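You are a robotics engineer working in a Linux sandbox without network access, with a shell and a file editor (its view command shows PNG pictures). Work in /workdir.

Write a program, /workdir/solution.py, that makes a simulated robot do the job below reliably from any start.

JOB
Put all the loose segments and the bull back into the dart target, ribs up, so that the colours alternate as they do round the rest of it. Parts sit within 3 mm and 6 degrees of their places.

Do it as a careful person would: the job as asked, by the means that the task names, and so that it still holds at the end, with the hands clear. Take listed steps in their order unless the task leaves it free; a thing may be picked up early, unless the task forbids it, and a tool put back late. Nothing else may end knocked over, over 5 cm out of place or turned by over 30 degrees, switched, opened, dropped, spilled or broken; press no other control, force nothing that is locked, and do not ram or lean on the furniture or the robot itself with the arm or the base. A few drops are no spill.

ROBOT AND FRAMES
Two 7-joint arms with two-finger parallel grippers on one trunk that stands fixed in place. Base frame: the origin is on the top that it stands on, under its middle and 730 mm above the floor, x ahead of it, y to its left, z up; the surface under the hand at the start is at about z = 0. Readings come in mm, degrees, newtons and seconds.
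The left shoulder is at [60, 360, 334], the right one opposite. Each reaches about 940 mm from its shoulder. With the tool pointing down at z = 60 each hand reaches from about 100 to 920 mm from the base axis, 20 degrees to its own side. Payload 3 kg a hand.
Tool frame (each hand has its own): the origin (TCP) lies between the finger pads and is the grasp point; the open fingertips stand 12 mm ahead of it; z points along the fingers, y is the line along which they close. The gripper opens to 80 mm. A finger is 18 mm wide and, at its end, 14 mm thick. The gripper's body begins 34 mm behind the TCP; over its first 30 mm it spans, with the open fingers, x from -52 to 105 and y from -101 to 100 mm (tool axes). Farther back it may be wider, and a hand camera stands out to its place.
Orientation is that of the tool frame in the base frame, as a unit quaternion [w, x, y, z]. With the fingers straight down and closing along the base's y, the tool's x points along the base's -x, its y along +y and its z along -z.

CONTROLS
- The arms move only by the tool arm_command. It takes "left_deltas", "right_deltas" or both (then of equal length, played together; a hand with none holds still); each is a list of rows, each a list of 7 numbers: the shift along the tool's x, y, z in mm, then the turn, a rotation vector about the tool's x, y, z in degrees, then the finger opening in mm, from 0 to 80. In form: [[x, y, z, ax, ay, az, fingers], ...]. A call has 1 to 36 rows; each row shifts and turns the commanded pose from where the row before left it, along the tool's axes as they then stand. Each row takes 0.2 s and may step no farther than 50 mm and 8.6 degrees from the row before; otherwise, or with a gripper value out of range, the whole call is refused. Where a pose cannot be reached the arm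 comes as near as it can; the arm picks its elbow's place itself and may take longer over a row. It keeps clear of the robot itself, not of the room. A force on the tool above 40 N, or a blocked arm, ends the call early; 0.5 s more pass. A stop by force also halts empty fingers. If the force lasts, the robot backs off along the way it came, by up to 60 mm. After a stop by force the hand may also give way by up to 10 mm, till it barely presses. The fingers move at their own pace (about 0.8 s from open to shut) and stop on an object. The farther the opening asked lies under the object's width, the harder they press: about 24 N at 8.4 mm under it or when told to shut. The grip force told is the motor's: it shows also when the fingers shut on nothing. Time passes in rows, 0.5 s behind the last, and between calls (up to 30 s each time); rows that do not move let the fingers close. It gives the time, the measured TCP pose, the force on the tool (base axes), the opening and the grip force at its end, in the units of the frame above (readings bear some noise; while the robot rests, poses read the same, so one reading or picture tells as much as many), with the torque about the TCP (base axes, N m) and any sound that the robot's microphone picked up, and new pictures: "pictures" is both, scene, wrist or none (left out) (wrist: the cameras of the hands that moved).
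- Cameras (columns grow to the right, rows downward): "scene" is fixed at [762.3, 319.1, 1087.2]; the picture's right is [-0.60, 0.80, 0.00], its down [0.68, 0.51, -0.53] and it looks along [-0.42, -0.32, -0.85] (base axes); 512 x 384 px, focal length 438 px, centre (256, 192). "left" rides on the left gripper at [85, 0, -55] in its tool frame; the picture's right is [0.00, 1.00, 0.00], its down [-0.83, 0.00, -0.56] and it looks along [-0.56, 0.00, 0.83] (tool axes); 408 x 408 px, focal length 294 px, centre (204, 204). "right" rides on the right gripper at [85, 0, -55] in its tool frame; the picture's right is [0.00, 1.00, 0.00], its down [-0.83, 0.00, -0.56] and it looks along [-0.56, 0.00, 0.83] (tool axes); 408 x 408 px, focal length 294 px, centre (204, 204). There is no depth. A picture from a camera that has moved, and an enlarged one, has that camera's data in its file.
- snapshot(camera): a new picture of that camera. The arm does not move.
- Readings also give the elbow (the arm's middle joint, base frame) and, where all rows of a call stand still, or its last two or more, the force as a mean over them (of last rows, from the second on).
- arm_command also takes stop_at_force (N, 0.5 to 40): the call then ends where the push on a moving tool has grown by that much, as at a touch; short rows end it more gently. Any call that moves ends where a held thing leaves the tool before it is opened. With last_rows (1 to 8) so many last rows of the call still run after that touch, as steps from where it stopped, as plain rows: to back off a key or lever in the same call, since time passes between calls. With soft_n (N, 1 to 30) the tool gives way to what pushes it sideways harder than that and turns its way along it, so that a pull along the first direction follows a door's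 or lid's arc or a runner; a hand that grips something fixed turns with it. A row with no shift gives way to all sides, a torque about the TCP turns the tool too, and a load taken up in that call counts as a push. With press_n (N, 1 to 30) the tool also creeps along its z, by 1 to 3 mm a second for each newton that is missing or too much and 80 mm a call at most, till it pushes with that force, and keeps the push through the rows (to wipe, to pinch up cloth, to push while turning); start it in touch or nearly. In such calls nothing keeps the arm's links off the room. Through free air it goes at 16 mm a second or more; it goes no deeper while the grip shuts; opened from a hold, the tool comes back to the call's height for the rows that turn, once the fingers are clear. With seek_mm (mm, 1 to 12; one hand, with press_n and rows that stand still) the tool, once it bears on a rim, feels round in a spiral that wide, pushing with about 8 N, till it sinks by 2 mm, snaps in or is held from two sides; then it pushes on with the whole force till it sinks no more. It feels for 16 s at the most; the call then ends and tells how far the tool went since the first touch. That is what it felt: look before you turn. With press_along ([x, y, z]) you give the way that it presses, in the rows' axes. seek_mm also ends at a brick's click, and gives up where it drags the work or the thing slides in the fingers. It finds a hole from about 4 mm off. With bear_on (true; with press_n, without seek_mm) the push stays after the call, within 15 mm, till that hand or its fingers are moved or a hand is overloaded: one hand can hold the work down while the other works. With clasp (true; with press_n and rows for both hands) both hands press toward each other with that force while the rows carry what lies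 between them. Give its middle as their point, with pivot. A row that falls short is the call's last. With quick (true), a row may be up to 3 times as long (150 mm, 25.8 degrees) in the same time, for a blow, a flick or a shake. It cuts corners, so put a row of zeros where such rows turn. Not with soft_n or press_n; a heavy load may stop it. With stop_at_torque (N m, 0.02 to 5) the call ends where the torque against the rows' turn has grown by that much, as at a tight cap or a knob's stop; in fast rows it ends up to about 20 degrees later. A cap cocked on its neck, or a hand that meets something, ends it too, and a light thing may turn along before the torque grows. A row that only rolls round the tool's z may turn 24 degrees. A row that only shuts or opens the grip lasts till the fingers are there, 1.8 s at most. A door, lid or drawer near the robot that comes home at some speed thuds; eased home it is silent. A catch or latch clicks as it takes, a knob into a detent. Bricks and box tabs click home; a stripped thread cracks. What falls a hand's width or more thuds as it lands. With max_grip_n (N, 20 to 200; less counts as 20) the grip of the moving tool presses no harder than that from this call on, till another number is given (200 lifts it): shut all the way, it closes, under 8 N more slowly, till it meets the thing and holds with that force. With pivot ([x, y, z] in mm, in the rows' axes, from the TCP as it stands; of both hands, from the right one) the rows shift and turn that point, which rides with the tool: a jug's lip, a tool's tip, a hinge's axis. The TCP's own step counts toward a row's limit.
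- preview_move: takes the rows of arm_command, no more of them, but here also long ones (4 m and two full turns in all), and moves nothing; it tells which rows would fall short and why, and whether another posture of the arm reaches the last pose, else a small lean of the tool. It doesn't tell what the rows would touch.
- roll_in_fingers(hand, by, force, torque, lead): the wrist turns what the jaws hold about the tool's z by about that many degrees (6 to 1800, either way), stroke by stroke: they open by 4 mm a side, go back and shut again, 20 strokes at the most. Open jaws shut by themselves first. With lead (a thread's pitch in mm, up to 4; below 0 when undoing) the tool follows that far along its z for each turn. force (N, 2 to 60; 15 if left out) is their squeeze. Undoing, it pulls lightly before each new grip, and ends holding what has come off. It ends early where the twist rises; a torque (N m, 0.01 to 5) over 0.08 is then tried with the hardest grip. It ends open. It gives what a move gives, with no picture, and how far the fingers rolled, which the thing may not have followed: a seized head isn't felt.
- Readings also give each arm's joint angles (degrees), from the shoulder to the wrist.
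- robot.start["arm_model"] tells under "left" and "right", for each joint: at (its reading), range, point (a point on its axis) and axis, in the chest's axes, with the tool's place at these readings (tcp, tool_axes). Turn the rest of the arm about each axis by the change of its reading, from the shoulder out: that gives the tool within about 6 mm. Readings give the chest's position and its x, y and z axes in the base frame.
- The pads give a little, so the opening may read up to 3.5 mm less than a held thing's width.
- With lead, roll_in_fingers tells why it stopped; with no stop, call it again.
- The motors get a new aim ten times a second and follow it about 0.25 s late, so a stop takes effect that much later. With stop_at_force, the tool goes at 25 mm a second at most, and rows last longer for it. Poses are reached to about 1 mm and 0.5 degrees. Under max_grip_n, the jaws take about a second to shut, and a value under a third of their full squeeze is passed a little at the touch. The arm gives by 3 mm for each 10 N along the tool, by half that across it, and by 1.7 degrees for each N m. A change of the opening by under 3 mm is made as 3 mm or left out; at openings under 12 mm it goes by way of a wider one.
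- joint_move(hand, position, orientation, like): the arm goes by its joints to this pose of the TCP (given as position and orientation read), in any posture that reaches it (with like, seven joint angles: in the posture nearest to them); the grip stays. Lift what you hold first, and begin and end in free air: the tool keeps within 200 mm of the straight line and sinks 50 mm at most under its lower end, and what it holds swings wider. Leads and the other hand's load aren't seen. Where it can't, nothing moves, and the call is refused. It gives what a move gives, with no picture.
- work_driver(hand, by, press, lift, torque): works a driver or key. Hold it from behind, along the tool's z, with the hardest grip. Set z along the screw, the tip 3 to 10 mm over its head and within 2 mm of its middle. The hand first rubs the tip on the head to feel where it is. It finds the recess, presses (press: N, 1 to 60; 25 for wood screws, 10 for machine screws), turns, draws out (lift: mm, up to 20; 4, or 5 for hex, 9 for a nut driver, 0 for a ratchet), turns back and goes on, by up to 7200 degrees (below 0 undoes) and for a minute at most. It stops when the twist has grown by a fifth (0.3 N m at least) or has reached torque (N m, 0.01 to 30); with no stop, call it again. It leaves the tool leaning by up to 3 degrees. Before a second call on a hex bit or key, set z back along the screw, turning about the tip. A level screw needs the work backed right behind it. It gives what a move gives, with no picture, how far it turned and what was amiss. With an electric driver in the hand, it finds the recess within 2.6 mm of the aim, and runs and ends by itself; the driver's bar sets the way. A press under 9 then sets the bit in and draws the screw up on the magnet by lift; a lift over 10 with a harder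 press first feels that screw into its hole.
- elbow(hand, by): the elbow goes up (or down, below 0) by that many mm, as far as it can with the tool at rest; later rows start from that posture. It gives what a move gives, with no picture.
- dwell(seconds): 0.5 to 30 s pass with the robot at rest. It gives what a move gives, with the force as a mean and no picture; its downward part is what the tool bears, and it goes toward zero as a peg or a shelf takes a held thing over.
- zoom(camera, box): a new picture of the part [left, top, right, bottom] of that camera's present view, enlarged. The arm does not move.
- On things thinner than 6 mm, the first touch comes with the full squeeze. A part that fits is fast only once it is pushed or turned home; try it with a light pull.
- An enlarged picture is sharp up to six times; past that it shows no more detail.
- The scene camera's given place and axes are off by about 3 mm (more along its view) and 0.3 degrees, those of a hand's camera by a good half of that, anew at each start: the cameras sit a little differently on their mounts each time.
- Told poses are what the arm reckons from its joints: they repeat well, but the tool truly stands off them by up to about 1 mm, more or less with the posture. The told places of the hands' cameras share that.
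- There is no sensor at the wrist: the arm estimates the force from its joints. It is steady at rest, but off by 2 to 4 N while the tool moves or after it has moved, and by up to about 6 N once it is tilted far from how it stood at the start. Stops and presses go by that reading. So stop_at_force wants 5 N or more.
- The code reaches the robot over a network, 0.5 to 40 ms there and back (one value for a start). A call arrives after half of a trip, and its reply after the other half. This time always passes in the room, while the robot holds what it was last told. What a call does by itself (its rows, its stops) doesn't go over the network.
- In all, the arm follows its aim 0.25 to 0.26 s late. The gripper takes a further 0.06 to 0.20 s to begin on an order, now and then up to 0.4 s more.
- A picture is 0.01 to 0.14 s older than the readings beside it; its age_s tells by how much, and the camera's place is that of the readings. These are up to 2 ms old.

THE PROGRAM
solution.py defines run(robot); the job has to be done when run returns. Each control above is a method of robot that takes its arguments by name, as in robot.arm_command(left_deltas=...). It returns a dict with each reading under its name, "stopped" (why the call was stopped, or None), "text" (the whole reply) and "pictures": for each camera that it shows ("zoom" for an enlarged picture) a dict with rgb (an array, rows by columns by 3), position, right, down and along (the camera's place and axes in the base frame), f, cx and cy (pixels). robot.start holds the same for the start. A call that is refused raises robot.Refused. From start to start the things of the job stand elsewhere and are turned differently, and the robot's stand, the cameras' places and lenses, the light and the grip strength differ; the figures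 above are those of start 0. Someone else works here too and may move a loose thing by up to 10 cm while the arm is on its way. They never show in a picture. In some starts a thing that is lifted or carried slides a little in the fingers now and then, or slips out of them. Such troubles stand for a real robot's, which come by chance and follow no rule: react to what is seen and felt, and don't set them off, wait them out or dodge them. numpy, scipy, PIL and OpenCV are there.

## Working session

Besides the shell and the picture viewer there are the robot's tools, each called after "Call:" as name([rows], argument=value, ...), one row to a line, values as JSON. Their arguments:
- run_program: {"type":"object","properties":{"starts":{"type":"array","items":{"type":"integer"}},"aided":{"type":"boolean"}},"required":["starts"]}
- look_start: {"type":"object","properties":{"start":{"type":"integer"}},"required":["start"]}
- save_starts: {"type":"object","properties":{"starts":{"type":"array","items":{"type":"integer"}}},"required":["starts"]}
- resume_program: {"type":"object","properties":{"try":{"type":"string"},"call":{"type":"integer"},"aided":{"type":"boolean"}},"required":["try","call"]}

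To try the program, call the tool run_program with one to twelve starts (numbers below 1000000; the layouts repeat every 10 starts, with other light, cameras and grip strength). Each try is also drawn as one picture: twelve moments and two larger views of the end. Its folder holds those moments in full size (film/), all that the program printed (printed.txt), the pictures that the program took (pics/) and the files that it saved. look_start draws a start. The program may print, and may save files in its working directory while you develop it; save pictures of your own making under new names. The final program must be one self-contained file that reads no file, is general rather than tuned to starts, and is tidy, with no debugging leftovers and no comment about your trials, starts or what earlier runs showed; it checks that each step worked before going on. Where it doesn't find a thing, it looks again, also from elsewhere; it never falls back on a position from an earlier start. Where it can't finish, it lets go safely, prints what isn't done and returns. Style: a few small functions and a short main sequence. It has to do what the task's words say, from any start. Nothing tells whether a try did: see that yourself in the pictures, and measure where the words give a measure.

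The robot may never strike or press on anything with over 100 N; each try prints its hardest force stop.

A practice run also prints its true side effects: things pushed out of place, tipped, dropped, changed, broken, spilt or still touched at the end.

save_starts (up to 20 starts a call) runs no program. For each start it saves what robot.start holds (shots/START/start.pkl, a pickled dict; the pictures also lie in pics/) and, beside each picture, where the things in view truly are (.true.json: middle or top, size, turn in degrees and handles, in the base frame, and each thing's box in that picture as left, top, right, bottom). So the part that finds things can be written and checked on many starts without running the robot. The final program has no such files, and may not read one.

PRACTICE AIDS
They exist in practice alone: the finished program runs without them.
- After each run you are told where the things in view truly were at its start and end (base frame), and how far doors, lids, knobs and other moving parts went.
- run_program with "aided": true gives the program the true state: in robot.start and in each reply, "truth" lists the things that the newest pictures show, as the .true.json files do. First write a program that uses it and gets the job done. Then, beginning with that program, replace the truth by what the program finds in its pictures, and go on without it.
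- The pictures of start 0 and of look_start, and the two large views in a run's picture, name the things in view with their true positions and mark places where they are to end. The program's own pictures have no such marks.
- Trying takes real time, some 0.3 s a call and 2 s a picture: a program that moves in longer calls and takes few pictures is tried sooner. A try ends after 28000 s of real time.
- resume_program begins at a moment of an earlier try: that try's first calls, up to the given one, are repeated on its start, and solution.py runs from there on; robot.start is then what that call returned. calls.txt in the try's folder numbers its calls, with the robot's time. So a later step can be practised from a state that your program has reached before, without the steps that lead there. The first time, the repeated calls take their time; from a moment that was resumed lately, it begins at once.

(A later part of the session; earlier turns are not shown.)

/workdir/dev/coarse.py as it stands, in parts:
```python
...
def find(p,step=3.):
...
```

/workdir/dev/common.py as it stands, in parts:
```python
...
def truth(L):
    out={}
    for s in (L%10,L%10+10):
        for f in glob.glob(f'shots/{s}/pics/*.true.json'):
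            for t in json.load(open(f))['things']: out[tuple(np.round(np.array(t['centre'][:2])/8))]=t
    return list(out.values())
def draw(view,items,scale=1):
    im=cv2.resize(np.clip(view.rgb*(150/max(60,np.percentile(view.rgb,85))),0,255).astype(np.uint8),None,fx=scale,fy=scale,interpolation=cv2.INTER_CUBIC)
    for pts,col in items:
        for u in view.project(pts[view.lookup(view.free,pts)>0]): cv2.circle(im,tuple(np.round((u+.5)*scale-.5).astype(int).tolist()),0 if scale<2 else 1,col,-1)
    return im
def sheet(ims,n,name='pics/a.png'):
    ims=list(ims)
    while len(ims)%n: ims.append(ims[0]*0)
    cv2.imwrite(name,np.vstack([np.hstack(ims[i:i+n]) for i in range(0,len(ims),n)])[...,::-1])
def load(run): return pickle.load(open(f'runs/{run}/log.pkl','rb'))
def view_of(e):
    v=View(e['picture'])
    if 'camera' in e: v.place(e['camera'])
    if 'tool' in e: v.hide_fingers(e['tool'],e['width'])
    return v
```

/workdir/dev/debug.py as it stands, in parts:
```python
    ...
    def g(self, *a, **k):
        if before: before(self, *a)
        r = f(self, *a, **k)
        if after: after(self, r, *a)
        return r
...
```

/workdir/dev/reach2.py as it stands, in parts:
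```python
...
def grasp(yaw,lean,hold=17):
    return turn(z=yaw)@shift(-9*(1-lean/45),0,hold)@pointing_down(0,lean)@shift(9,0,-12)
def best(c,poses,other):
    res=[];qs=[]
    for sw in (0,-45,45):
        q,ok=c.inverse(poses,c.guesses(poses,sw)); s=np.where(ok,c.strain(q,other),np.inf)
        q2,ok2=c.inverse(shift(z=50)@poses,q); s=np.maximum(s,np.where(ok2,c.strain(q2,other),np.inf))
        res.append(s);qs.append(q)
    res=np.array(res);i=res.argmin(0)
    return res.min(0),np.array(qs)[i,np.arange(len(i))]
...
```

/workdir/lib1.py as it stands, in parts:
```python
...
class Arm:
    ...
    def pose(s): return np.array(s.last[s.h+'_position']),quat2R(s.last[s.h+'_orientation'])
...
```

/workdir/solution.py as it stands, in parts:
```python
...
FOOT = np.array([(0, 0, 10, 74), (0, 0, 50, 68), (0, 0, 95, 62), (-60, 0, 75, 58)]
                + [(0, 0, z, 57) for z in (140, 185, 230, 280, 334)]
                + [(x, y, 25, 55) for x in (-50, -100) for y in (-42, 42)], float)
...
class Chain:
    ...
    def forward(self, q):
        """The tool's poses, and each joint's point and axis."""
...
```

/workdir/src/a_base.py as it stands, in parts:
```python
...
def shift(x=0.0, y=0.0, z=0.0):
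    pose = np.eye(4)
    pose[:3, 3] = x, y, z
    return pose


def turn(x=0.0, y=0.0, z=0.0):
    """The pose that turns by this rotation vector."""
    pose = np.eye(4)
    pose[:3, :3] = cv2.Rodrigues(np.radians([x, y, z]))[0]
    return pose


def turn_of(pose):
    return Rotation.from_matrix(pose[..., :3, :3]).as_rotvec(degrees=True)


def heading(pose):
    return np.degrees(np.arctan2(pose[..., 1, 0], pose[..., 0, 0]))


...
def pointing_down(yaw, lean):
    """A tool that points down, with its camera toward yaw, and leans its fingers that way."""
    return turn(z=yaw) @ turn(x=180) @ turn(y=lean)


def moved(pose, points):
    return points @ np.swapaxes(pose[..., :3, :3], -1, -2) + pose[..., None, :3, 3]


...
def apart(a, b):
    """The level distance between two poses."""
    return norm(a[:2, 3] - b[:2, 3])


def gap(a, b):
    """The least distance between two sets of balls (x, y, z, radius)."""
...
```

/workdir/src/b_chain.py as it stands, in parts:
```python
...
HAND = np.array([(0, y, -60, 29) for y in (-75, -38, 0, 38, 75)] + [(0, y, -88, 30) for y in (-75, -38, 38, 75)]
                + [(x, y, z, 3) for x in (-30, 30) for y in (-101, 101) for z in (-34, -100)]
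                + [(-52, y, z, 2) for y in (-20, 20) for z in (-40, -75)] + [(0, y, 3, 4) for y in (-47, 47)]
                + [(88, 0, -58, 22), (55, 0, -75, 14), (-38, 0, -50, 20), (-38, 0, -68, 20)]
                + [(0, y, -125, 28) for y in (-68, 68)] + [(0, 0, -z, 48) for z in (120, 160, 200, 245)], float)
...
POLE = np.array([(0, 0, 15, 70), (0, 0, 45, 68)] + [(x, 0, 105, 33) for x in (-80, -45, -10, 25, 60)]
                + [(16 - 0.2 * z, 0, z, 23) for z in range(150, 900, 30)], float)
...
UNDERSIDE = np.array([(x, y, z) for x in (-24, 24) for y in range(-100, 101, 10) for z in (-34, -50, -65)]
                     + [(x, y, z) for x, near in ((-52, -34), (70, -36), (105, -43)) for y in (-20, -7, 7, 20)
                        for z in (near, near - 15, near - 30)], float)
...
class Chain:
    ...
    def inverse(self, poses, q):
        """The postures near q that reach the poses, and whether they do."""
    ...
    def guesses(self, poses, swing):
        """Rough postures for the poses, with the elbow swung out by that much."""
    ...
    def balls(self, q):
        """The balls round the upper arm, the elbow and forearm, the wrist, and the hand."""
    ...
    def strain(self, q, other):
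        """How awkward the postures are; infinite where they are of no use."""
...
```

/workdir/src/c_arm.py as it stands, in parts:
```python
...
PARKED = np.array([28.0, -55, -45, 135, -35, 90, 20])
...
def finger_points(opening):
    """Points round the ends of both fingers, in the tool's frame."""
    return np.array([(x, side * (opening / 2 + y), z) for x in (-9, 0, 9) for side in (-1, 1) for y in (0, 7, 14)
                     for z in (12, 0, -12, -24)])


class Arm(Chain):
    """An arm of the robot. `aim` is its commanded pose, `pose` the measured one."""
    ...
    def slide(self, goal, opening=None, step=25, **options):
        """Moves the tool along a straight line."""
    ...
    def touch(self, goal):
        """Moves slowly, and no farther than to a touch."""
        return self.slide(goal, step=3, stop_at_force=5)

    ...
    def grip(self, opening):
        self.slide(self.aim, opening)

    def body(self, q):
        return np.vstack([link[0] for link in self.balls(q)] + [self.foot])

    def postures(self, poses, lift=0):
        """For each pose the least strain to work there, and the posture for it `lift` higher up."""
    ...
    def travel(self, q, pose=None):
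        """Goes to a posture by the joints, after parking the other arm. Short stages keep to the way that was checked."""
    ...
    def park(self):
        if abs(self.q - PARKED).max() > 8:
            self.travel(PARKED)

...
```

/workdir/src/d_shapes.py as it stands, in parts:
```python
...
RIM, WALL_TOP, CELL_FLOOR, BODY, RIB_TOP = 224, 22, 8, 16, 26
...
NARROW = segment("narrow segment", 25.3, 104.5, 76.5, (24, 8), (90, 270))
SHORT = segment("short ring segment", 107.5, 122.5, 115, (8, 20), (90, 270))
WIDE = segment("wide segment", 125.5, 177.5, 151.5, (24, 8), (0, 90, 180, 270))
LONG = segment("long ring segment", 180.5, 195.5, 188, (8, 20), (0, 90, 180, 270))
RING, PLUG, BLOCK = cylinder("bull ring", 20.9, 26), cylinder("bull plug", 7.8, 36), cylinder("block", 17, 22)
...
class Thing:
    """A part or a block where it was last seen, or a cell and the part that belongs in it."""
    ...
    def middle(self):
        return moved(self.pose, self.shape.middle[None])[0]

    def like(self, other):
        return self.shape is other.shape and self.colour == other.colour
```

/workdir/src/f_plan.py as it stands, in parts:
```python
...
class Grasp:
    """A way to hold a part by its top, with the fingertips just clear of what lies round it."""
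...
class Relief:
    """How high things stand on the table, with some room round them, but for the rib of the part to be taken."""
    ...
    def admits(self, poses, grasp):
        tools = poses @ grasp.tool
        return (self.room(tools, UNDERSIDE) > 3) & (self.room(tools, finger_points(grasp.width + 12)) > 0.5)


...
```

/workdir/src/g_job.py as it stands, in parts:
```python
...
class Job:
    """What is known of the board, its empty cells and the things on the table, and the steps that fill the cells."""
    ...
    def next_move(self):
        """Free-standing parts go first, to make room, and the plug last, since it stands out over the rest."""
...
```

View /workdir/runs/014_start1/film.png

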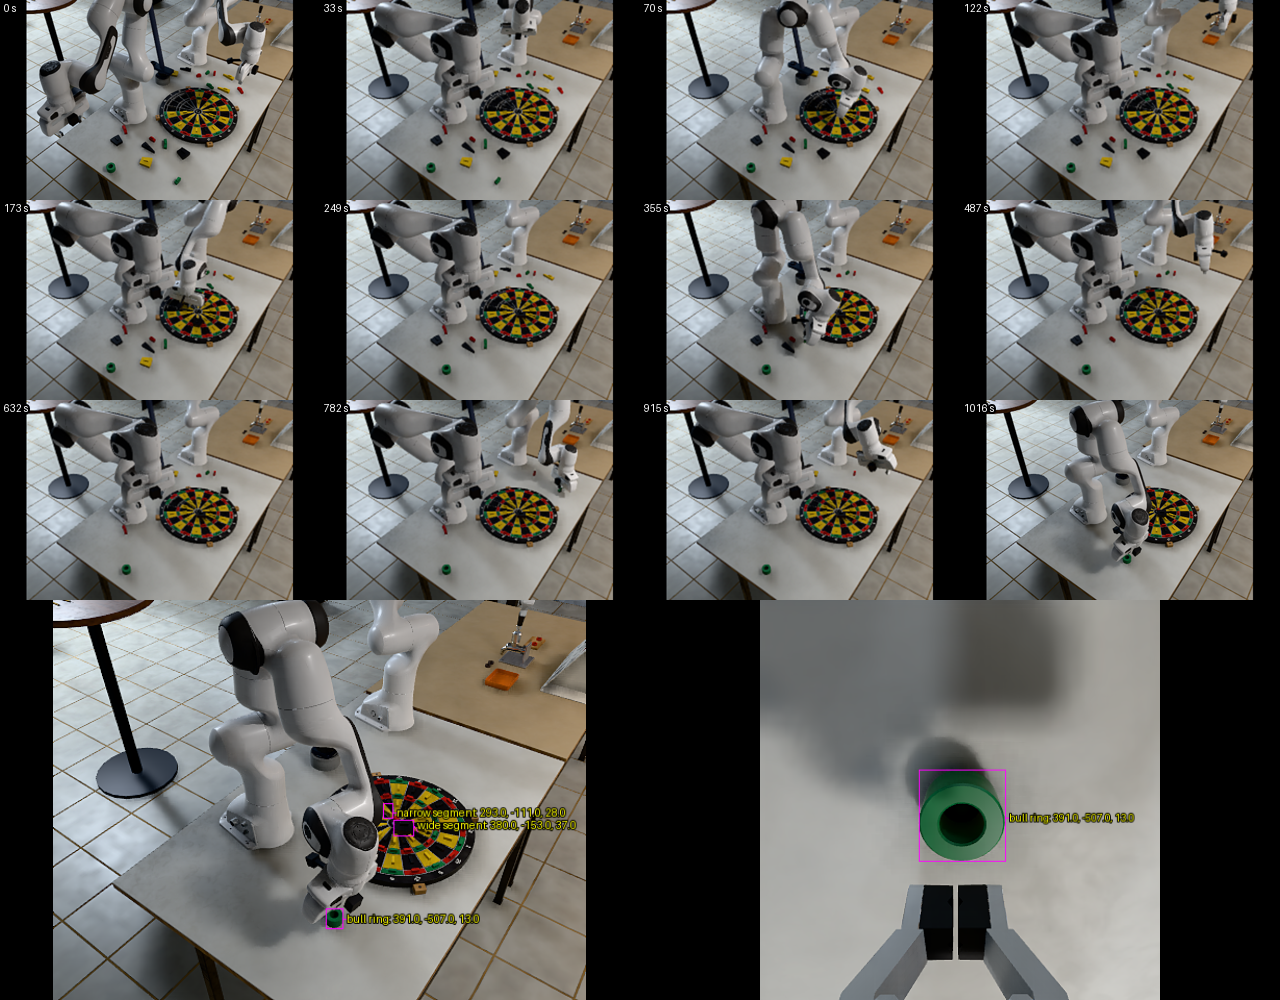

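```bash
cd /workdir; python - <<'E'
exec(open('dev/common.py').read())
L=load('014_start1')
ims=[draw(view_of(L[n]),[],1.5) for n in (1,22,35,80,91,58)]
sheet(ims,3)
E
```

```text
(no output)
```

View /workdir/pics/a.png

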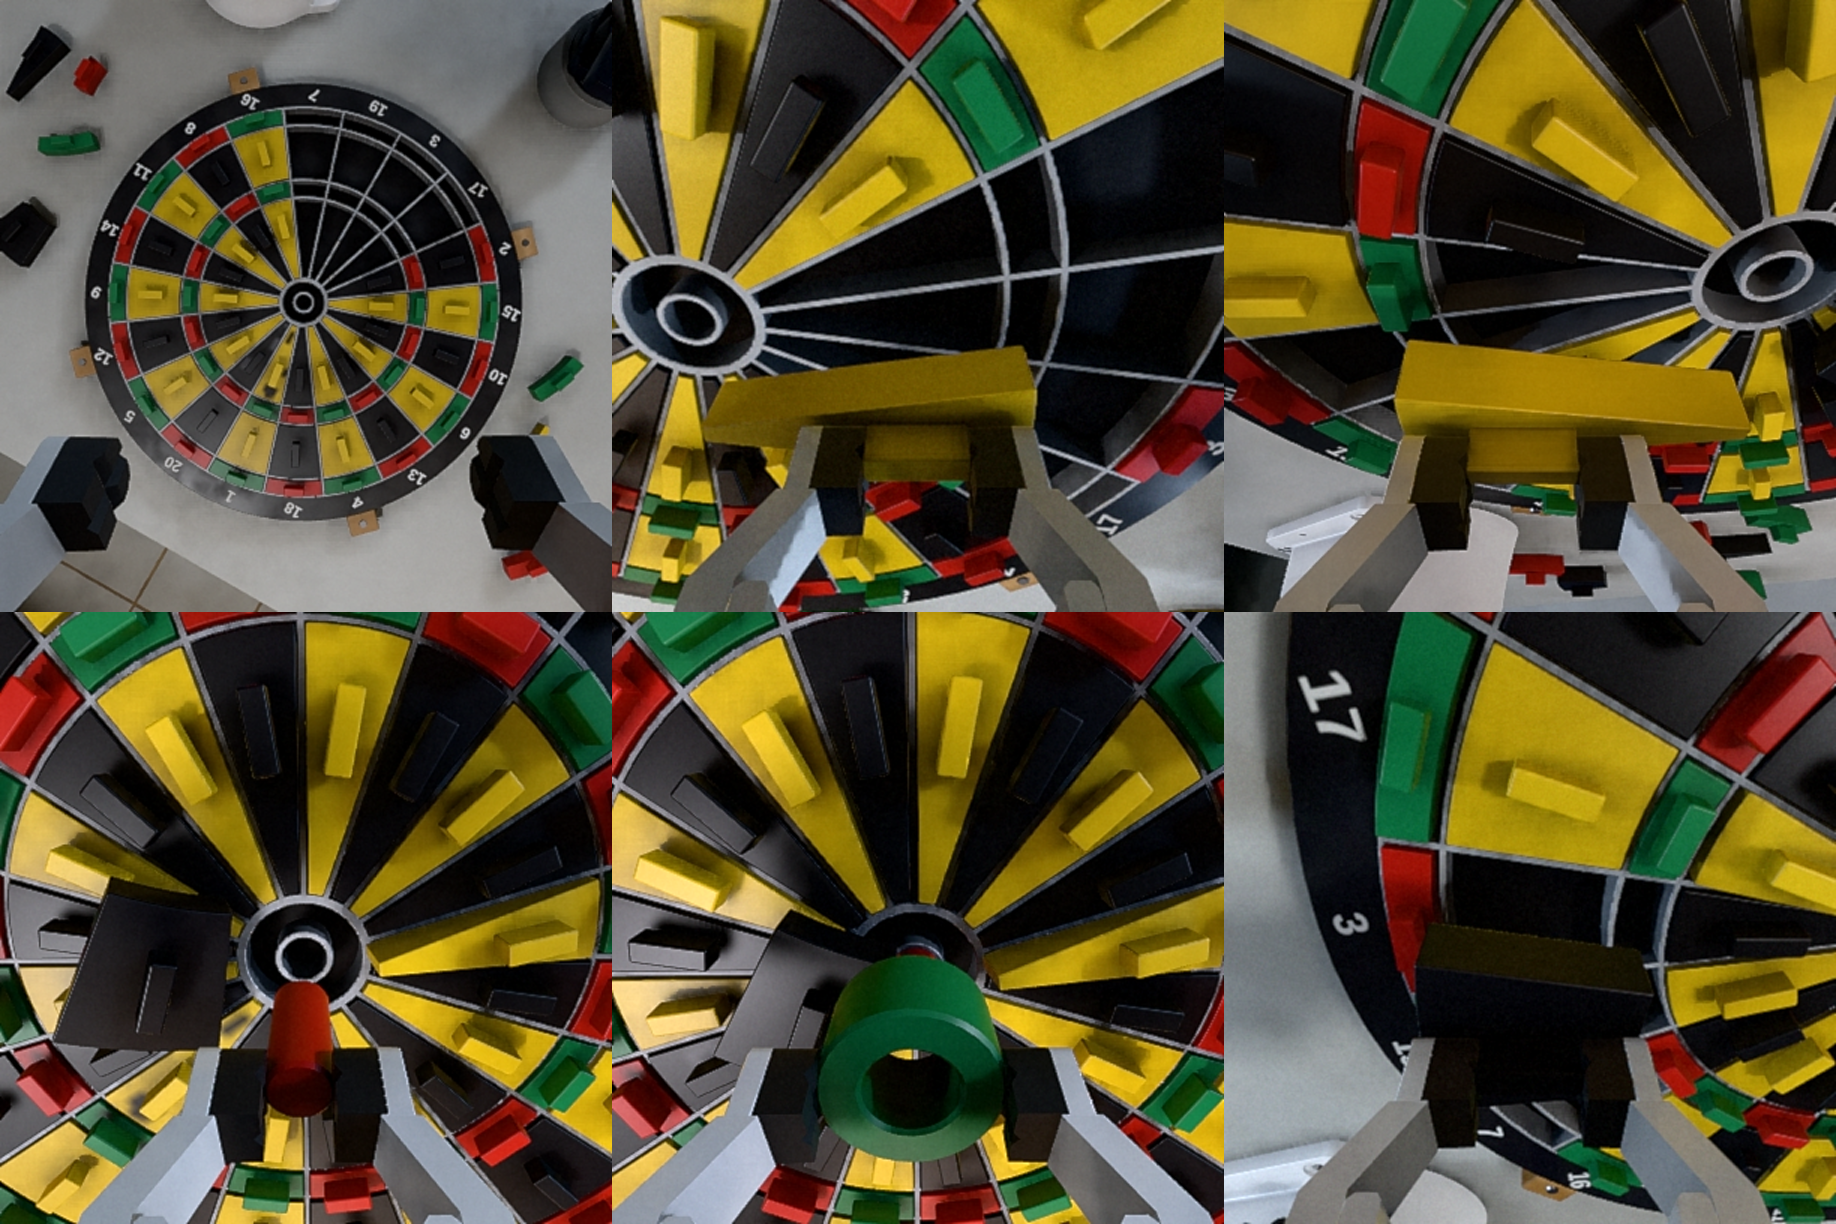

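```bash
cd /workdir; cat >> dev/common.py <<'E'
SH={s.name:s for s in (NARROW,SHORT,WIDE,LONG,RING,PLUG,BLOCK)}
def job_of(L):
    class R: start=pickle.load(open(f'shots/{L}/start.pkl','rb'))
    S=pickle.load(open('dev/scenes.pkl','rb'))[L]; j=Job(R); j.board=S['board']
    j.cells=[Thing(SH[n],c,p) for n,c,p in S['cells']]; T=truth(L)
    j.things=[Thing(SH[n],c,p,1) for n,c,p in S['things']]
    j.things=[t for t in j.things if t.shape.round or min(norm(t.middle[:2]-g['centre'][:2]) for g in T)<15]
    for a in j.arms: a.q=PARKED
    return j
E
cat > dev/plan.py <<'E'
exec(open('dev/common.py').read())
for L in map(int,sys.argv[1:]):
    j=job_of(L); t0=time.time(); out=[]
    for _ in range(60):
        m=j.next_move()
        if not m: break
        relay=apart(m.goal.pose,j.board)>RIM
        if m.cost>9: out.append(f'{m.part} {m.arm.name[0]} y{m.grasp.yaw} l{m.grasp.lean} c{m.cost:.0f}'+'R'*int(relay))
        j.spots.append(m.part.pose[:2,3])
        if relay: m.part.pose=m.goal.pose
        else: j.things.remove(m.part); j.cells=[c for c in j.cells if not(c.like(m.part) and apart(c.pose,m.goal.pose)<1)]
    print(L,'moves',_,'%.0fs'%(time.time()-t0),'LEFT',[f'{t} {heading(t.pose):.0f}' for t in j.things if t.shape is not BLOCK],'\n    ',out,flush=True)
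E
export OMP_NUM_THREADS=1; python dev/plan.py 0 1 2 3 4 > /tmp/p1 & python dev/plan.py 5 6 7 8 9 > /tmp/p2; wait; cat /tmp/p1 /tmp/p2
```

```text
0 moves 21 7s LEFT [] 
     ['red long ring segment at 237, -438 r y90 l40 c9R', 'red short ring segment at 143, -474 r y255 l56 c13R']
1 moves 26 23s LEFT [] 
     ['red long ring segment at 95, -478 r y60 l56 c18R', 'yellow wide segment at 20, 108 r y300 l40 c14R']
2 moves 24 23s LEFT [] 
     ['red short ring segment at 107, 37 r y270 l56 c10R']
3 moves 22 10s LEFT [] 
     ['red long ring segment at 206, -510 r y90 l50 c10R', 'yellow wide segment at 75, 153 r y150 l20 c13R', 'red short ring segment at 204, -410 r y165 l56 c14R']
4 moves 24 15s LEFT [] 
     ['black wide segment at 82, -544 r y90 l56 c10R', 'green long ring segment at 199, -413 r y105 l56 c12R']
5 moves 20 26s LEFT ['green long ring segment at 184, 390 84', 'red short ring segment at 119, 10 23', 'black wide segment at -23, -216 32'] 
     ['yellow wide segment at 161, 513 l y0 l50 c9R', 'yellow wide segment at 181, -298 l y180 l56 c10R']
6 moves 21 20s LEFT ['red short ring segment at 176, -341 166'] 
     ['black wide segment at 120, -524 r y0 l56 c9R']
7 moves 25 15s LEFT [] 
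     ['red long ring segment at 186, -583 r y90 l40 c11R', 'red short ring segment at 130, -485 r y180 l56 c10R', 'yellow wide segment at 59, 223 r y330 l-26 c13R', 'black narrow segment at 56, 120 r y30 l-13 c11R', 'red short ring segment at 95, 46 r y90 l56 c12R']
8 moves 21 23s LEFT ['red short ring segment at 177, -281 55'] 
     ['yellow wide segment at 100, 238 l y90 l56 c11R', 'red long ring segment at 145, -448 r y60 l56 c17R', 'red short ring segment at 99, 56 r y75 l56 c10R']
9 moves 23 13s LEFT [] 
     []
```

```bash
cd /workdir; for r in 003 004 005 006 007 008 009 010; do d=$(ls -d runs/${r}_*); echo "== $d $(wc -l < $d/printed.txt) $(ls $d | tr '\n' ' ')"; grep -i -m3 "short\|near\|clear" $d/printed.txt | cut -c1-400; done; cat dev/pole2.py | cut -c1-260
```

```text
== runs/003_start0 5 calls.txt e1.pkl film film.png pics printed.txt solution.py 
== runs/004_start0 43 calls.txt e2.pkl film film.png pics printed.txt solution.py 
== runs/005_start1 25 calls.txt e3.pkl film film.png pics printed.txt solution.py 
short ring segment [ 257. -449.   13.] left 833 178.0 {'left hand would fall short': "row 1, 2 (row 1: the arm would meet the robot's body; short by 372.0 mm and 78.0 degrees; no clear posture reaches the last pose from here)"}
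short ring segment [ 257. -449.   13.] left 833 358.0 {'left hand would fall short': 'row 1, 2 (row 1: the arm would meet the other arm; short by 150.0 mm and 0.0 degrees; no clear posture reaches the last pose from here)'}
short ring segment [ 257. -449.   13.] right 216 178.0 {'right hand would fall short': 'row 1, 2 (row 1: joint 2, 4, 7 at its end (1 is at the shoulder); short by 65.0 mm and 40.0 degrees; another posture of the arm reaches the last pose)'}
== runs/006_start0 46 calls.txt e4.pkl film film.png pics printed.txt solution.py 
[0, 0, 35] [330, 20, 35] 0 0 {'right hand would fall short': "row 26, 27, 28, 29, 30, 31, 32, 33, 34 (row 26: the arm would meet the robot's body; short by 6.0 mm and 0.0 degrees; no clear posture reaches the last pose from here)"}
[0, 0, 35] [330, 20, 35] 90 0 {'right hand would fall short': "row 21, 22, 23, 24, 25, 26, 27, 28, 29, 30, 31, 32, 33, 34 (row 21: the arm would meet the robot's body; short by 4.0 mm and 0.0 degrees; no clear posture reaches the last pose from here)"}
[0, 0, 35] [330, 20, 35] 45 0 {'right hand would fall short': "row 27, 28, 29, 30, 31, 32, 33, 34 (row 27: the arm would meet the robot's body; short by 10.0 mm and 0.0 degrees; no clear posture reaches the last pose from here)"}
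== runs/007_start0 87 calls.txt film film.png pics printed.txt solution.py 
== runs/008_start0 66 calls.txt film film.png pics printed.txt solution.py 
== runs/009_start0 118 calls.txt film film.png p.pkl pics printed.txt solution.py 
short grip 7.4 24.3 [1.4, 0.1, 0.3]
short (0, 0) told [0.33 0.55] [0.24 0.53] bottom 39.2 [0.7, -0.3, -0.5] 7.4 t 0.8 stopped in row 2 (right hand): the arm was blocked (arm near the robot's body); the commanded pose is now the measured one stopped in row 2 (right hand): the arm was blocked (arm near the robot's body); the commanded pose is now the measured one
short (1, 0) told [0.24 0.53] [-1.58 -0.77] bottom 36.3 [0.4, 0.5, -0.3] 7.4 t 12.5 None stops so far: 1
== runs/010_start0 32 calls.txt film film.png pics printed.txt probe.pkl solution.py 
right -20 0 56 20 r 113.0 gap 33 [ 88.   0. -58.  22.] upper 155 j4 165 row 25, 26, 27, 28, 29, 30, 31, 32, 33, 34, 35 (row 25: the arm would meet the robot's body; short by 4.0 mm a
right -20 20 56 20 r 120.0 gap 40 [ 88.   0. -58.  22.] upper 156 j4 165 row 23, 24, 25, 26, 27, 28, 29, 30, 31, 32, 33, 34, 35 (row 23: the arm would meet the robot's body; short by 
right -20 0 62 20 r 106.0 gap 37 [ 88.   0. -58.  22.] upper 158 j4 162 row 27, 28, 29, 30, 31, 32, 33, 34, 35 (row 27: the arm would meet the robot's body; short by 5.0 mm and 0.0 d
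import pickle,numpy as np,cv2,sys,re
np.set_printoptions(suppress=True,linewidth=160,precision=3)
sys.path[:0]=['.','dev']
from lib0 import proj
pts={1:[(246,380),(186,70)],4:[(757-500,305),(728-500,10)],5:[(1248-1000,435),(1298-1000,20)],7:[(228,1085-700),(105,705-700)],9:[(1247-1000,990-700),(1225-1000,705-700)]}
N=[];C=[];PP={}
def ray(p,u): return p['along']+p['right']*(u[0]-p['cx'])/p['f']+p['down']*(u[1]-p['cy'])/p['f']
for s,us in pts.items():
    p=pickle.load(open(f'shots/{s}/start.pkl','rb'))['pictures']['scene']
    u=(proj(p,[0,0,0])*3).astype(int); o=np.array([max(0,u[0]-250),max(0,u[1]-600)]); PP[s]=p,o
    n=np.cross(*[ray(p,(np.array(u)+o)/3) for u in us]); n/=np.linalg.norm(n); N.append(n);C.append(n@p['position'])
N=np.array(N);C=np.array(C)
for z in (110,300,600,900): print(z,np.linalg.lstsq(N[:,:2],C-N[:,2]*z,rcond=None)[:2])
def tri(d):
    A=[];b=[]
    for s,u in d.items():
        p,o=PP[s]; r=ray(p,(np.array(u)+o)/3); r/=np.linalg.norm(r); M=np.eye(3)-np.outer(r,r);A.append(M);b.append(M@p['position'])
    return np.linalg.lstsq(np.vstack(A),np.concatenate(b),rcond=None)[:2]
print('front +y corner',tri({1:(315,402),4:(810-500,327),5:(1207-1000,460),7:(297,1100-700),9:(1300-1000,1015-700)}))
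print('front -y corner',tri({1:(295,418),4:(778-500,337),5:(1197-1000,450),7:(282,1125-700),9:(1272-1000,1027-700)}))
print('rear knob',tri({1:(200,357),4:(720-500,273),5:(1280-1000,403),7:(175,1060-700),9:(1217-1000,955-700)}))
```

```bash
cd /workdir; cat > dev/tight.py <<'E'
exec(open('dev/common.py').read())
def terms(a,q,other):
    upper, fore, wrist, hand = a.balls(q)
    far = np.concatenate([wrist, hand], 1); outer = np.concatenate([fore, far], 1); whole = np.concatenate([upper, outer], 1)
    return np.array([gap(whole, other)-41, gap(outer, a.foot)-41, gap(whole, POLE)-9, gap(far, upper)-41, gap(hand[:, :-4], fore)-10,(fore[..., 2] - fore[..., 3]).min(1) - 60, (wrist[..., 2] - wrist[..., 3]).min(1) - 60, np.minimum(q-a.limits[0],a.limits[1]-q).min(1)-5.5]).T
for L,xy in ((5,(184,390)),(5,(119,10)),(5,(-23,-216)),(6,(176,-341)),(8,(177,-281)),(1,(20,108))):
    j=job_of(L); p=min(j.things,key=lambda t:norm(t.pose[:2,3]-xy)); R=Relief(j.board,[t for t in j.things if t.shape is BLOCK]+[p],p)
    G=[Grasp(p.shape,y,l,b) for y in range(0,360,15) for l in (0,10,20,30,40,50,56,-13,-26) for b in (0,.25)]
    G=[g for g in G if R.admits(p.pose,g)]; T=p.pose@[g.tool for g in G]; print(L,p,round(heading(p.pose)),len(G),'   other foot pole upper fore forez wristz slack')
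    for a in j.arms:
        o=a.other.body(PARKED); best=[]
        for sw in (-90,-60,-30,0,30,60,90):
            q,ok=a.inverse(T,a.guesses(T,sw)); t=terms(a,q,o)
            best+=[(t[i].min(),G[i].yaw,G[i].lean,G[i].back,sw,t[i],q[i]) for i in np.flatnonzero(ok)]
        best.sort(key=lambda b:-b[0]); seen=set()
        for b in best:
            if b[1:3] not in seen and len(seen)<4: seen.add(b[1:3]); print('  ',a.name,b[1:5],b[5].round(),b[6].round())
E
python dev/tight.py
```

```text
5 green long ring segment at 184, 390 84 345    other foot pole upper fore forez wristz slack
   left (150, 56, 0.25, -90) [500. -10. 272.  55. 125. 199. 100.   4.] [  90.  -27. -138.  165.  -10.   51.   23.]
   left (150, 50, 0.25, -90) [503. -10. 274.  36. 122. 209. 114.  -1.] [  92.  -22. -137.  169.   -6.   45.   20.]
   left (150, 40, 0.25, -30) [428. -10. 217.  40.  98. 201. 127.  -5.] [  4.  10. -27. 174.  38.  40.  -8.]
   left (135, 40, 0.25, -90) [496. -12. 284.   5. 118. 220. 131.  -6.] [ 100.  -14. -134.  174.   -8.   37.   16.]
   right (285, -26, 0, 90) [-16.  97. 102. 390.  88. 159. 118.   3.] [  60.   83.   42.   38.  -19.   77. -111.]
   right (90, 40, 0, 90) [-18.  97. 155. 391.  85. 158.  89.  10.] [ 50.  83.  49.  49. -12.  69.  77.]
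   right (75, 30, 0.25, 90) [-23.  97. 189. 381.  80. 179.  92.  17.] [ 45.  74.  47.  69. -20.  49.  97.]
   right (60, 30, 0.25, 60) [-27.  97. 201. 370.  78. 169.  80.   1.] [ 43.  71.  45.  79. -21.  36. 112.]
5 red short ring segment at 119, 10 23 342    other foot pole upper fore forez wristz slack
   left (105, 40, 0.25, -30) [ 81.  97.  -4. 257. 103. 205. 133.  34.] [ 96.  28. -21. 134.  27.  62.   0.]
   left (105, 30, 0.25, -90) [ 82.  97. -10. 200.  94. 200. 134.  29.] [129.  34. -48. 139.  46.  58. -12.]
   left (120, 10, 0.25, 60) [140.  97. -12.  90. 112. 214. 128.  13.] [ 30.  22.  38. 155. -28.  18.  58.]
   left (300, -26, 0, -60) [103.  97. -13. 178. 104. 213. 142.  23.] [ 121.   26.  -41.  145.   48.   48. -181.]
   right (105, 40, 0.25, 60) [205.  97.  -4.  60. 105. 199. 109.   2.] [ -9.  64.  66. 163.  37. -26.  55.]
   right (105, 30, 0.25, 0) [164.  97. -10. 162. 110. 224. 140.  18.] [ 51.  19.  27. 151. 115.  16.  14.]
   right (120, 10, 0.25, 90) [163.  97. -12.  92.  76. 200. 113.  -6.] [ 44.  21.  27. 160. -12.  -2. 119.]
   right (300, -26, 0, 30) [144.  97. -13. 110. 116. 224. 133.  14.] [  17.   34.   60.  154.   67.   -4. -140.]
5 black wide segment at -23, -216 32 432    other foot pole upper fore forez wristz slack
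   left (255, 30, 0.25, 90) [ -5.  97.  15. 271.  77. 158.  90.  37.] [  95.   35.   -2.  119. -104.   10.  -57.]
   left (255, 40, 0.25, 90) [ -4.  97.  -5. 274.  80. 161.  93.  33.] [  89.   35.    8.  121. -126.   23.  -37.]
   left (75, -26, 0, 60) [ -8.  97.  -4. 266.  81. 151.  84.   7.] [104.  36. -12. 120. -84.   3. 106.]
   left (255, 50, 0, 90) [ -7.  97. -14. 267.  83. 149.  81.  22.] [  80.   36.   20.  125. -136.   38.  -30.]
   right (240, 30, 0.25, 90) [251.  -4.   8.  21.  94. 206. 133.  -4.] [ -5. -12. 129. 172.  43.  36. -13.]
   right (255, 30, 0.25, 90) [263.  -5.  19.  20.  92. 204. 131.  -4.] [ -1. -12. 128. 173.  34.  34. -16.]
   right (255, 40, 0.25, 90) [240.  -4.  -5.  60.  91. 190. 118.   3.] [ -7. -19. 133. 166.  32.  47. -17.]
   right (225, 30, 0.25, -30) [250.  -2.  18.  38.  99. 213. 139.  -5.] [144.   7. -28. 174.  43.  32.  -5.]
6 red short ring segment at 176, -341 166 335    other foot pole upper fore forez wristz slack
   left (195, -13, 0, 30) [-31.  97. 135. 369.  88. 195. 121.  36.] [ 58.  58.  26.  82. -12.  48. -97.]
   left (210, -13, 0, 30) [-31.  97. 140. 364.  81. 192. 116.  37.] [ 57.  56.  26.  86. -12.  42. -82.]
   left (345, 30, 0.25, 0) [-32.  97.  69. 391. 108. 202. 131.  13.] [72. 71.  6. 49. 15. 83. 41.]
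   left (240, -13, 0, 30) [-32.  97. 140. 355.  78. 181. 106.  40.] [ 58.  54.  24.  92. -15.  32. -50.]
   right (240, 0, 0, -60) [432. -43. 199. -22.  80. 198. 122.  -4.] [ -14.   12.    8.  173. -161.    5.  -71.]
   right (165, 0, 0, -60) [432. -43. 227. -22.  97. 198. 122.  -4.] [ -14.   12.    8.  173. -161.    5.    4.]
   right (210, 0, 0, -60) [432. -44. 199. -21.  77. 198. 122.  -4.] [ -14.   12.    8.  173. -161.    5.  -41.]
   right (195, 0, 0, -60) [432. -44. 201. -21.  81. 198. 122.  -4.] [ -14.   12.    8.  173. -161.    5.  -26.]
8 red short ring segment at 177, -281 55 317    other foot pole upper fore forez wristz slack
   left (345, -13, 0, 0) [ -8.  97.  97. 332.  82. 198. 114.  51.] [ 72.  43.   7. 106.  15.  26. -77.]
   left (330, -13, 0, 0) [ -9.  97.  96. 336.  88. 203. 119.  50.] [ 72.  43.   7. 104.  15.  32. -92.]
   left (120, 30, 0.25, -90) [ -9.  97.  18. 363. 118. 214. 132.  39.] [ 94.  54. -27.  87.  55.  69.  36.]
   left (0, -13, 0, 0) [-11.  97.  96. 327.  78. 192. 108.  49.] [ 72.  42.   7. 108.  13.  22. -60.]
   right (210, 40, 0.25, 0) [314. -14. 121.  29. 105. 210. 133.  -5.] [ 57.   9.  -6. 174. -35.  37.   1.]
   right (105, 40, 0.25, 0) [429. -18. 202.  64. 103. 208. 133.  -6.] [ 10.   9.   6. 174.  37.  37.  -1.]
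   right (330, 0, 0, -60) [420. -22. 150.  -8.  77. 198. 122.  -2.] [   7.   13.    9.  171. -151.    4.  -39.]
   right (345, 0, 0, -60) [420. -22. 149.  -8.  76. 198. 122.  -2.] [   7.   13.    9.  171. -151.    4.  -54.]
1 yellow wide segment at 20, 108 -79 432    other foot pole upper fore forez wristz slack
   left (135, -26, 0.25, 60) [231.  22.   6.  45.  99. 217. 142.   3.] [  77.   10.   20.  165.  155.   20. -182.]
   left (300, 30, 0.25, 60) [238.   7.   3.  27.  91. 206. 133.   2.] [ 38.  15.  49. 166. 139.  19. -13.]
   left (15, 30, 0, 30) [280.  24.   8.  14. 106. 221. 141.   1.] [ -35.  -12.  142.  167. -142.   23.    7.]
   left (300, 40, 0, 60) [264.   0.   6.  25.  87. 183. 112.   1.] [ 19.  23.  57. 168. 133.  24. -22.]
   right (300, 30, 0.25, 90) [  7.  97.   3. 253. 111. 219. 122.  43.] [ 38.  45.  48. 125. -17.  47.  56.]
   right (300, 40, 0, 30) [  0.  97.   6. 303. 126. 220. 122.  48.] [ 56.  39.  30. 120.  10.  56.  36.]
   right (300, 20, 0.25, 90) [ 11.  97.  -1. 222. 107. 217. 126.  38.] [ 41.  40.  45. 131. -23.  38.  62.]
   right (30, 40, 0.25, -60) [ -1.  97.  -1. 319.  71. 146.  88.  12.] [146.  51. -45. 113.  16.  67. -41.]
```

```bash
cd /workdir; cat > /tmp/t.py <<'E'
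exec(open('dev/common.py').read())
j=job_of(6); l,r=j.arms
print(r.forward(PARKED)[0][0][:3,3], r.forward(PARKED)[1][0].round())
def who(a,q):
    A=a.body(np.array(q,float))[:-len(FOOT)]; B=a.other.body(PARKED); d=norm(A[:,None,:3]-B[None,:,:3],axis=2)-A[:,None,3]-B[None,:,3]
    for k in np.argsort(d.ravel())[:4]:
        i,m=np.unravel_index(k,d.shape); print('   ',round(d[i,m]),i,A[i].round(),m,B[m].round())
    print()
who(l,[58,58,26,82,-12,48,-97]); who(l,[72,71,6,49,15,83,41]); who(l,[72,43,7,106,15,26,-77]); who(r,[60,83,42,38,-19,77,-111])
print([ (t.pose[:2,3].round()) for t in j.things if t.shape is BLOCK])
E
python /tmp/t.py; cat runs/010_start0/printed.txt | cut -c1-130; sed -n '/def run/,$p' runs/010_start0/solution.py | cut -c1-220
```

```text
[ 359.14 -580.21  424.99] [[  60. -360.  334.]
 [  60. -360.  334.]
 [-168. -482.  515.]
 [-112. -517.  563.]
 [ 270. -579.  632.]
 [ 270. -579.  632.]
 [ 359. -581.  525.]]
    6 35 [ 132. -359.   75.    2.] 50 [  60. -360.   50.   68.]
    7 41 [ 147. -338.   82.   20.] 50 [  60. -360.   50.   68.]
    9 41 [ 147. -338.   82.   20.] 51 [  60. -360.   95.   62.]
    10 35 [ 132. -359.   75.    2.] 51 [  60. -360.   95.   62.]

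    6 39 [ 135. -317.  121.   22.] 51 [  60. -360.   95.   62.]
    10 39 [ 135. -317.  121.   22.] 53 [  60. -360.  140.   57.]
    10 14 [ 177. -345.  265.   52.] 56 [  60. -360.  280.   57.]
    14 14 [ 177. -345.  265.   52.] 55 [  60. -360.  230.   57.]

    32 41 [ 157. -298.   85.   20.] 50 [  60. -360.   50.   68.]
    33 33 [ 132. -292.   78.    2.] 50 [  60. -360.   50.   68.]
    34 41 [ 157. -298.   85.   20.] 51 [  60. -360.   95.   62.]
    36 33 [ 132. -292.   78.    2.] 51 [  60. -360.   95.   62.]

    22 14 [188. 337. 260.  52.] 56 [ 60. 360. 280.  57.]
    24 14 [188. 337. 260.  52.] 55 [ 60. 360. 230.  57.]
    30 41 [169. 389.  90.  20.] 51 [ 60. 360.  95.  62.]
    31 41 [169. 389.  90.  20.] 50 [ 60. 360.  50.  68.]

[array([565., -18.]), array([229., -19.]), array([ 229., -365.]), array([ 566., -363.])]
[346.3, 727.3, 247.6] [29.7, -29.5, -79.8, 135.1, -29.3, 59.7, -0.7]
right -20 0 39 20 r 141.0 gap 30 [ 88.   0. -58.  22.] upper 161 j4 173 row 17, 18, 19, 20, 21, 22, 23, 24, 25, 26, 27, 28, 29, 30
right -20 20 39 20 r 144.5 gap 36 [ 88.   0. -58.  22.] upper 158 j4 172 row 16, 17, 18, 19, 20, 21, 22, 23, 24, 25, 26, 27, 28, 2
right -20 -40 39 20 r 137.5 gap 41 [ 88.   0. -58.  22.] upper 152 j4 174 row 18, 19, 20, 21, 22, 23, 24, 25, 26, 27, 28, 29, 30, 
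right -20 0 48 20 r 127.0 gap 32 [ 88.   0. -58.  22.] upper 155 j4 169 row 21, 22, 23, 24, 25, 26, 27, 28, 29, 30, 31, 32, 33, 34
right -20 20 48 20 r 127.0 gap 33 [ 88.   0. -58.  22.] upper 159 j4 169 row 21, 22, 23, 24, 25, 26, 27, 28, 29, 30, 31, 32, 33, 3
right -20 -40 48 20 r 130.5 gap 40 [ 88.   0. -58.  22.] upper 151 j4 170 row 20, 21, 22, 23, 24, 25, 26, 27, 28, 29, 30, 31, 32, 
right -20 0 56 20 r 113.0 gap 33 [ 88.   0. -58.  22.] upper 155 j4 165 row 25, 26, 27, 28, 29, 30, 31, 32, 33, 34, 35 (row 25: th
right -20 20 56 20 r 120.0 gap 40 [ 88.   0. -58.  22.] upper 156 j4 165 row 23, 24, 25, 26, 27, 28, 29, 30, 31, 32, 33, 34, 35 (r
right -20 -40 56 20 r 134.0 gap 54 [ 88.   0. -58.  22.] upper 165 j4 164 row 19, 20, 21, 22, 23, 24, 25, 26, 27, 28, 29, 30, 31, 
right -20 0 62 20 r 106.0 gap 37 [ 88.   0. -58.  22.] upper 158 j4 162 row 27, 28, 29, 30, 31, 32, 33, 34, 35 (row 27: the arm wo
right -20 20 62 20 r 123.5 gap 54 [ 88.   0. -58.  22.] upper 164 j4 160 row 22, 23, 24, 25, 26, 27, 28, 29, 30, 31, 32, 33, 34, 3
right -20 -40 62 20 r 137.5 gap 62 [  0. -75. -60.  29.] upper 163 j4 160 row 18, 19, 20, 21, 22, 23, 24, 25, 26, 27, 28, 29, 30, 
right -20 0 62 80 r 106.0 gap 37 [ 88.   0. -58.  22.] upper 160 j4 162 row 27, 28, 29, 30, 31, 32, 33, 34, 35 (row 27: the arm wo
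right -20 0 56 0 r 113.0 gap 33 [ 88.   0. -58.  22.] upper 158 j4 165 row 25, 26, 27, 28, 29, 30, 31, 32, 33, 34, 35 (row 25: the
right -70 0 48 20 r 120.0 gap 25 [ 88.   0. -58.  22.] upper 150 j4 170 row 23, 24, 25, 26, 27, 28, 29, 30, 31, 32, 33, 34, 35 (ro
right -70 0 56 20 r 106.0 gap 26 [ 88.   0. -58.  22.] upper 154 j4 166 row 27, 28, 29, 30, 31, 32, 33, 34, 35 (row 27: the arm wo
right 20 0 48 20 r 130.5 gap 36 [ 88.   0. -58.  22.] upper 152 j4 168 row 20, 21, 22, 23, 24, 25, 26, 27, 28, 29, 30, 31, 32, 33,
right 20 0 56 20 r 116.5 gap 36 [ 88.   0. -58.  22.] upper 160 j4 165 row 24, 25, 26, 27, 28, 29, 30, 31, 32, 33, 34, 35 (row 24:
[346.0, -727.3, 247.9] [29.6, -29.2, -79.7, 135.0, -29.1, 59.9, -0.6]
left 35 180 0 20 r 154.0 gap 34 [-38.   0. -50.  20.] upper 447 j4 104 row 19, 20, 21, 22, 23, 24, 25, 26, 27, 28, 29, 30, 31, 32,
left 35 180 -13 20 r 143.5 gap 36 [-38.   0. -50.  20.] upper 434 j4 107 row 22, 23, 24, 25, 26, 27, 28, 29, 30, 31, 32, 33, 34, 3
left 35 180 -26 20 r 129.5 gap 35 [-38.   0. -50.  20.] upper 427 j4 107 row 26, 27, 28, 29, 30, 31, 32, 33, 34, 35 (row 26: the a
left 35 180 -35 20 r 122.5 gap 38 [-38.   0. -50.  20.] upper 424 j4 106 row 28, 29, 30, 31, 32, 33, 34, 35 (row 28: the arm would
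left 35 150 -26 20 r 136.5 gap 44 [-38.   0. -50.  20.] upper 466 j4 97 row 24, 25, 26, 27, 28, 29, 30, 31, 32, 33, 34, 35 (row 24
left 35 150 0 20 r 157.5 gap 44 [-38.   0. -50.  20.] upper 446 j4 104 row 18, 19, 20, 21, 22, 23, 24, 25, 26, 27, 28, 29, 30, 31,
left 35 90 0 20 r 203.0 gap 37 [  0.  75. -60.  29.] upper 437 j4 109 row 5, 6, 7, 8, 9, 10, 11, 12, 13, 14, 15, 16, 17, 18, 19, 2
left 35 0 0 20 r 210.0 gap 38 [ 88.   0. -58.  22.] upper 436 j4 109 row 2, 3, 4, 5, 6, 7, 8, 9, 10, 11, 12, 13, 14, 15, 16, 17, 1
left 35 0 26 20 r 171.5 gap 39 [ 88.   0. -58.  22.] upper 423 j4 109 row 14, 15, 16, 17, 18, 19, 20, 21, 22, 23, 24, 25, 26, 27, 
left 35 0 39 20 r 147.0 gap 36 [ 88.   0. -58.  22.] upper 423 j4 107 row 21, 22, 23, 24, 25, 26, 27, 28, 29, 30, 31, 32, 33, 34, 
left 35 0 50 20 r 126.0 gap 35 [ 88.   0. -58.  22.] upper 428 j4 104 row 27, 28, 29, 30, 31, 32, 33, 34, 35 (row 27: the arm woul
left 35 30 39 20 r 147.0 gap 41 [ 88.   0. -58.  22.] upper 363 j4 109 row 21, 22, 23, 24, 25, 26, 27, 28, 29, 30, 31, 32, 33, 34,
def run(robot):
    ch={h:Chain(robot.start,h) for h in ('left','right')}; last={}
    def jm(h,T,q=None):
        c=ch[h]
        if q is None: q=c.inverse(T[None],c.guesses(T[None],0))[0][0]
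        o=Rotation.from_matrix(T[:3,:3]).as_quat(scalar_first=True)
        last[h]=robot.joint_move(hand=h,position=T[:3,3].tolist(),orientation=o.tolist(),like=q.tolist())
        if last[h]['stopped']: print('stopped',last[h]['stopped'])
    def park(h):
        q=np.array([30,-30,-80,135,-30,60,0.]); jm(h,ch[h].forward(q)[0][0],q); print(last[h][h+'_position'],last[h][h+'_joint angles'])
    def row(a,b,op): d=inv(a)@b; return [*d[:3,3].tolist(),*turn_of(d).tolist(),op]
    out=[]
    def probe(h,az,dh,lean,r0,op=20,z=31):
        def T(r,z): return shift(60+r*np.cos(np.radians(az)),-360+r*np.sin(np.radians(az)),z)@pointing_down(az+180+dh,lean)
        H=T(r0+110,200)
        try: jm(h,H)
        except robot.Refused as e: print('refused',h,az,dh,lean,e); return
        rs=r0-3.5*np.arange(34); P=[H,T(r0+110,z)]+[T(r,z) for r in rs]
        t=robot.preview_move(**{h+'_deltas':[row(a,b,op) for a,b in zip(P,P[1:])]})
        txt=t.get(h+' hand would fall short',t['text']); m=re.search(r'\d+',str(txt)); k=int(m.group())-3 if m else 33
        k=int(np.clip(k,0,33)); c=ch[h]; G=T(rs[k],z); q=c.inverse(G[None],np.array([last[h][h+'_joint angles']]))[0]
        u,f,w,hd=c.balls(q); F=ch['right'].foot
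        g=np.array([gap(hd[0,i:i+1],F) for i in range(len(HAND))])
        print(h,az,dh,lean,op,'r',rs[k],'gap %.0f'%g.min(),HAND[g.argmin()],'upper %.0f'%gap(hd,u)[0],'j4 %.0f'%q[0,3],str(txt)[:110])
        out.append((h,az,dh,lean,op,rs[k],G,q,txt))
    park('left')
    for lean in (39,48,56,62):
        for dh in (0,20,-40): probe('right',-20,dh,lean,190)
    probe('right',-20,0,62,190,80);probe('right',-20,0,56,190,0)
    for az in (-70,20):
        for lean in (48,56): probe('right',az,0,lean,190)
    jm('right',shift(400,-400,300)@pointing_down(180,0))
    park('right')
    for dh,lean in ((180,0),(180,-13),(180,-26),(180,-35),(150,-26),(150,0),(90,0),(0,0),(0,26),(0,39),(0,50),(30,39)): probe('left',35,dh,lean,210,z=38)
    pickle.dump(out,open('probe.pkl','wb'))
```

```bash
cd /workdir; cat src/a_base.py src/b_chain.py src/c_arm.py > solution.py; cat >> solution.py <<'E'
import re,pickle,time
def run(robot):
    l,r=Arm(robot,'left'),Arm(robot,'right'); l.other,r.other=r,l
    l.park(); r.park(); rng=np.random.default_rng(1); out=[]
    for lean,roll in ((50,0),(56,0),(62,0),(68,0),(74,0),(62,8),(62,-8),(-26,0),(-35,0),(-45,0),(-55,0),(-45,10),(0,25),(0,-25),(0,40),(30,25),(30,-25)):
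        P=np.array([shift(560,330,125)@pointing_down(y,lean)@turn(x=roll) for y in (-90,90)]); s,q=l.postures(np.array([shift(z=-80)@p for p in P]),80); k=s.argmin()
        if not np.isfinite(s[k]): print('no',lean,roll); continue
        l.travel(q[k],P[k]); l.grip(0)
        pts=np.vstack([UNDERSIDE,finger_points(0)]); z=moved(P[k],pts)[:,2].min()
        l.slide(shift(z=-z+10)@P[k]); l.touch(shift(z=-z-25)@P[k])
        print('touch',lean,roll,'tcp z %.1f'%l.pose[2,3],'model low %.1f'%moved(l.pose,UNDERSIDE)[:,2].min(),'tip %.1f'%moved(l.pose,finger_points(0))[:,2].min())
        l.slide(P[k])
    def row(a,b,op): d=inv(a)@b; return [*d[:3,3].tolist(),*turn_of(d).tolist(),op]
    t0=time.time()
    for a,c,azs,n in ((l,(60,-360),(-10,100),200),(r,(60,-360),(-90,60),120),(l,(0,0),(-20,110),110),(r,(0,0),(-110,20),110)):
        obst=r.foot if c[1] else POLE; marg=37 if c[1] else 9; got=0; tries=0
        while got<n and tries<6000:
            tries+=1
            az=rng.uniform(*azs); yaw=az+rng.choice([0,180])+rng.normal(0,35); lean=rng.uniform(-30,62); roll=rng.choice([0,0,1])*rng.uniform(-15,15); z=rng.uniform(15,45); op=float(rng.choice([20,45,80]))
            T=lambda rr,z=z: shift(c[0]+rr*np.cos(np.radians(az)),c[1]+rr*np.sin(np.radians(az)),z)@pointing_down(yaw,lean)@turn(x=roll)
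            if moved(T(0),UNDERSIDE)[:,2].min()<0: continue
            rs=np.arange(300,60,-2.); Ts=np.array([T(x) for x in rs]); g=gap(np.concatenate([moved(Ts,HAND[:,:3]),np.tile(HAND[:,3:],(len(rs),1,1))],2),obst)
            r0=rs[np.argmax(g<marg)]
            if r0>185: continue
            H=T(r0+60,120); s,q=a.postures(T(r0+8)[None])
            if not np.isfinite(s[0]) or s[0]>9: continue
            qh,ok=a.inverse(H[None],q)
            if not ok[0] or not np.isfinite(a.strain(qh,a.other.body(PARKED))[0]): continue
            try: a.travel(qh[0],H)
            except Trouble as e: print(e); continue
            rs=r0+30-2.*np.arange(34); P=[a.pose,T(r0+60)]+[T(x) for x in rs]
            t=robot.preview_move(**{a.name+'_deltas':[row(x,y,op) for x,y in zip(P,P[1:])]})
            txt=str(t.get(a.name+' hand would fall short','')); m=re.search(r'\d+',txt); k=int(m.group())-2 if m else 99
            sh=re.search(r'short by ([\d.]+)',txt)
            out.append(dict(arm=a.name,c=c,az=az,yaw=yaw,lean=lean,roll=roll,z=z,op=op,r0=r0,k=k,short=float(sh.group(1)) if sh else 0,T=T(rs[int(np.clip(k,0,33))]),q=a.q,txt=txt[txt.find('('):])); got+=1
        print(a.name,c,got,tries,round(time.time()-t0)); pickle.dump(out,open('probe.pkl','wb'))
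E
```

```text
(no output)
```

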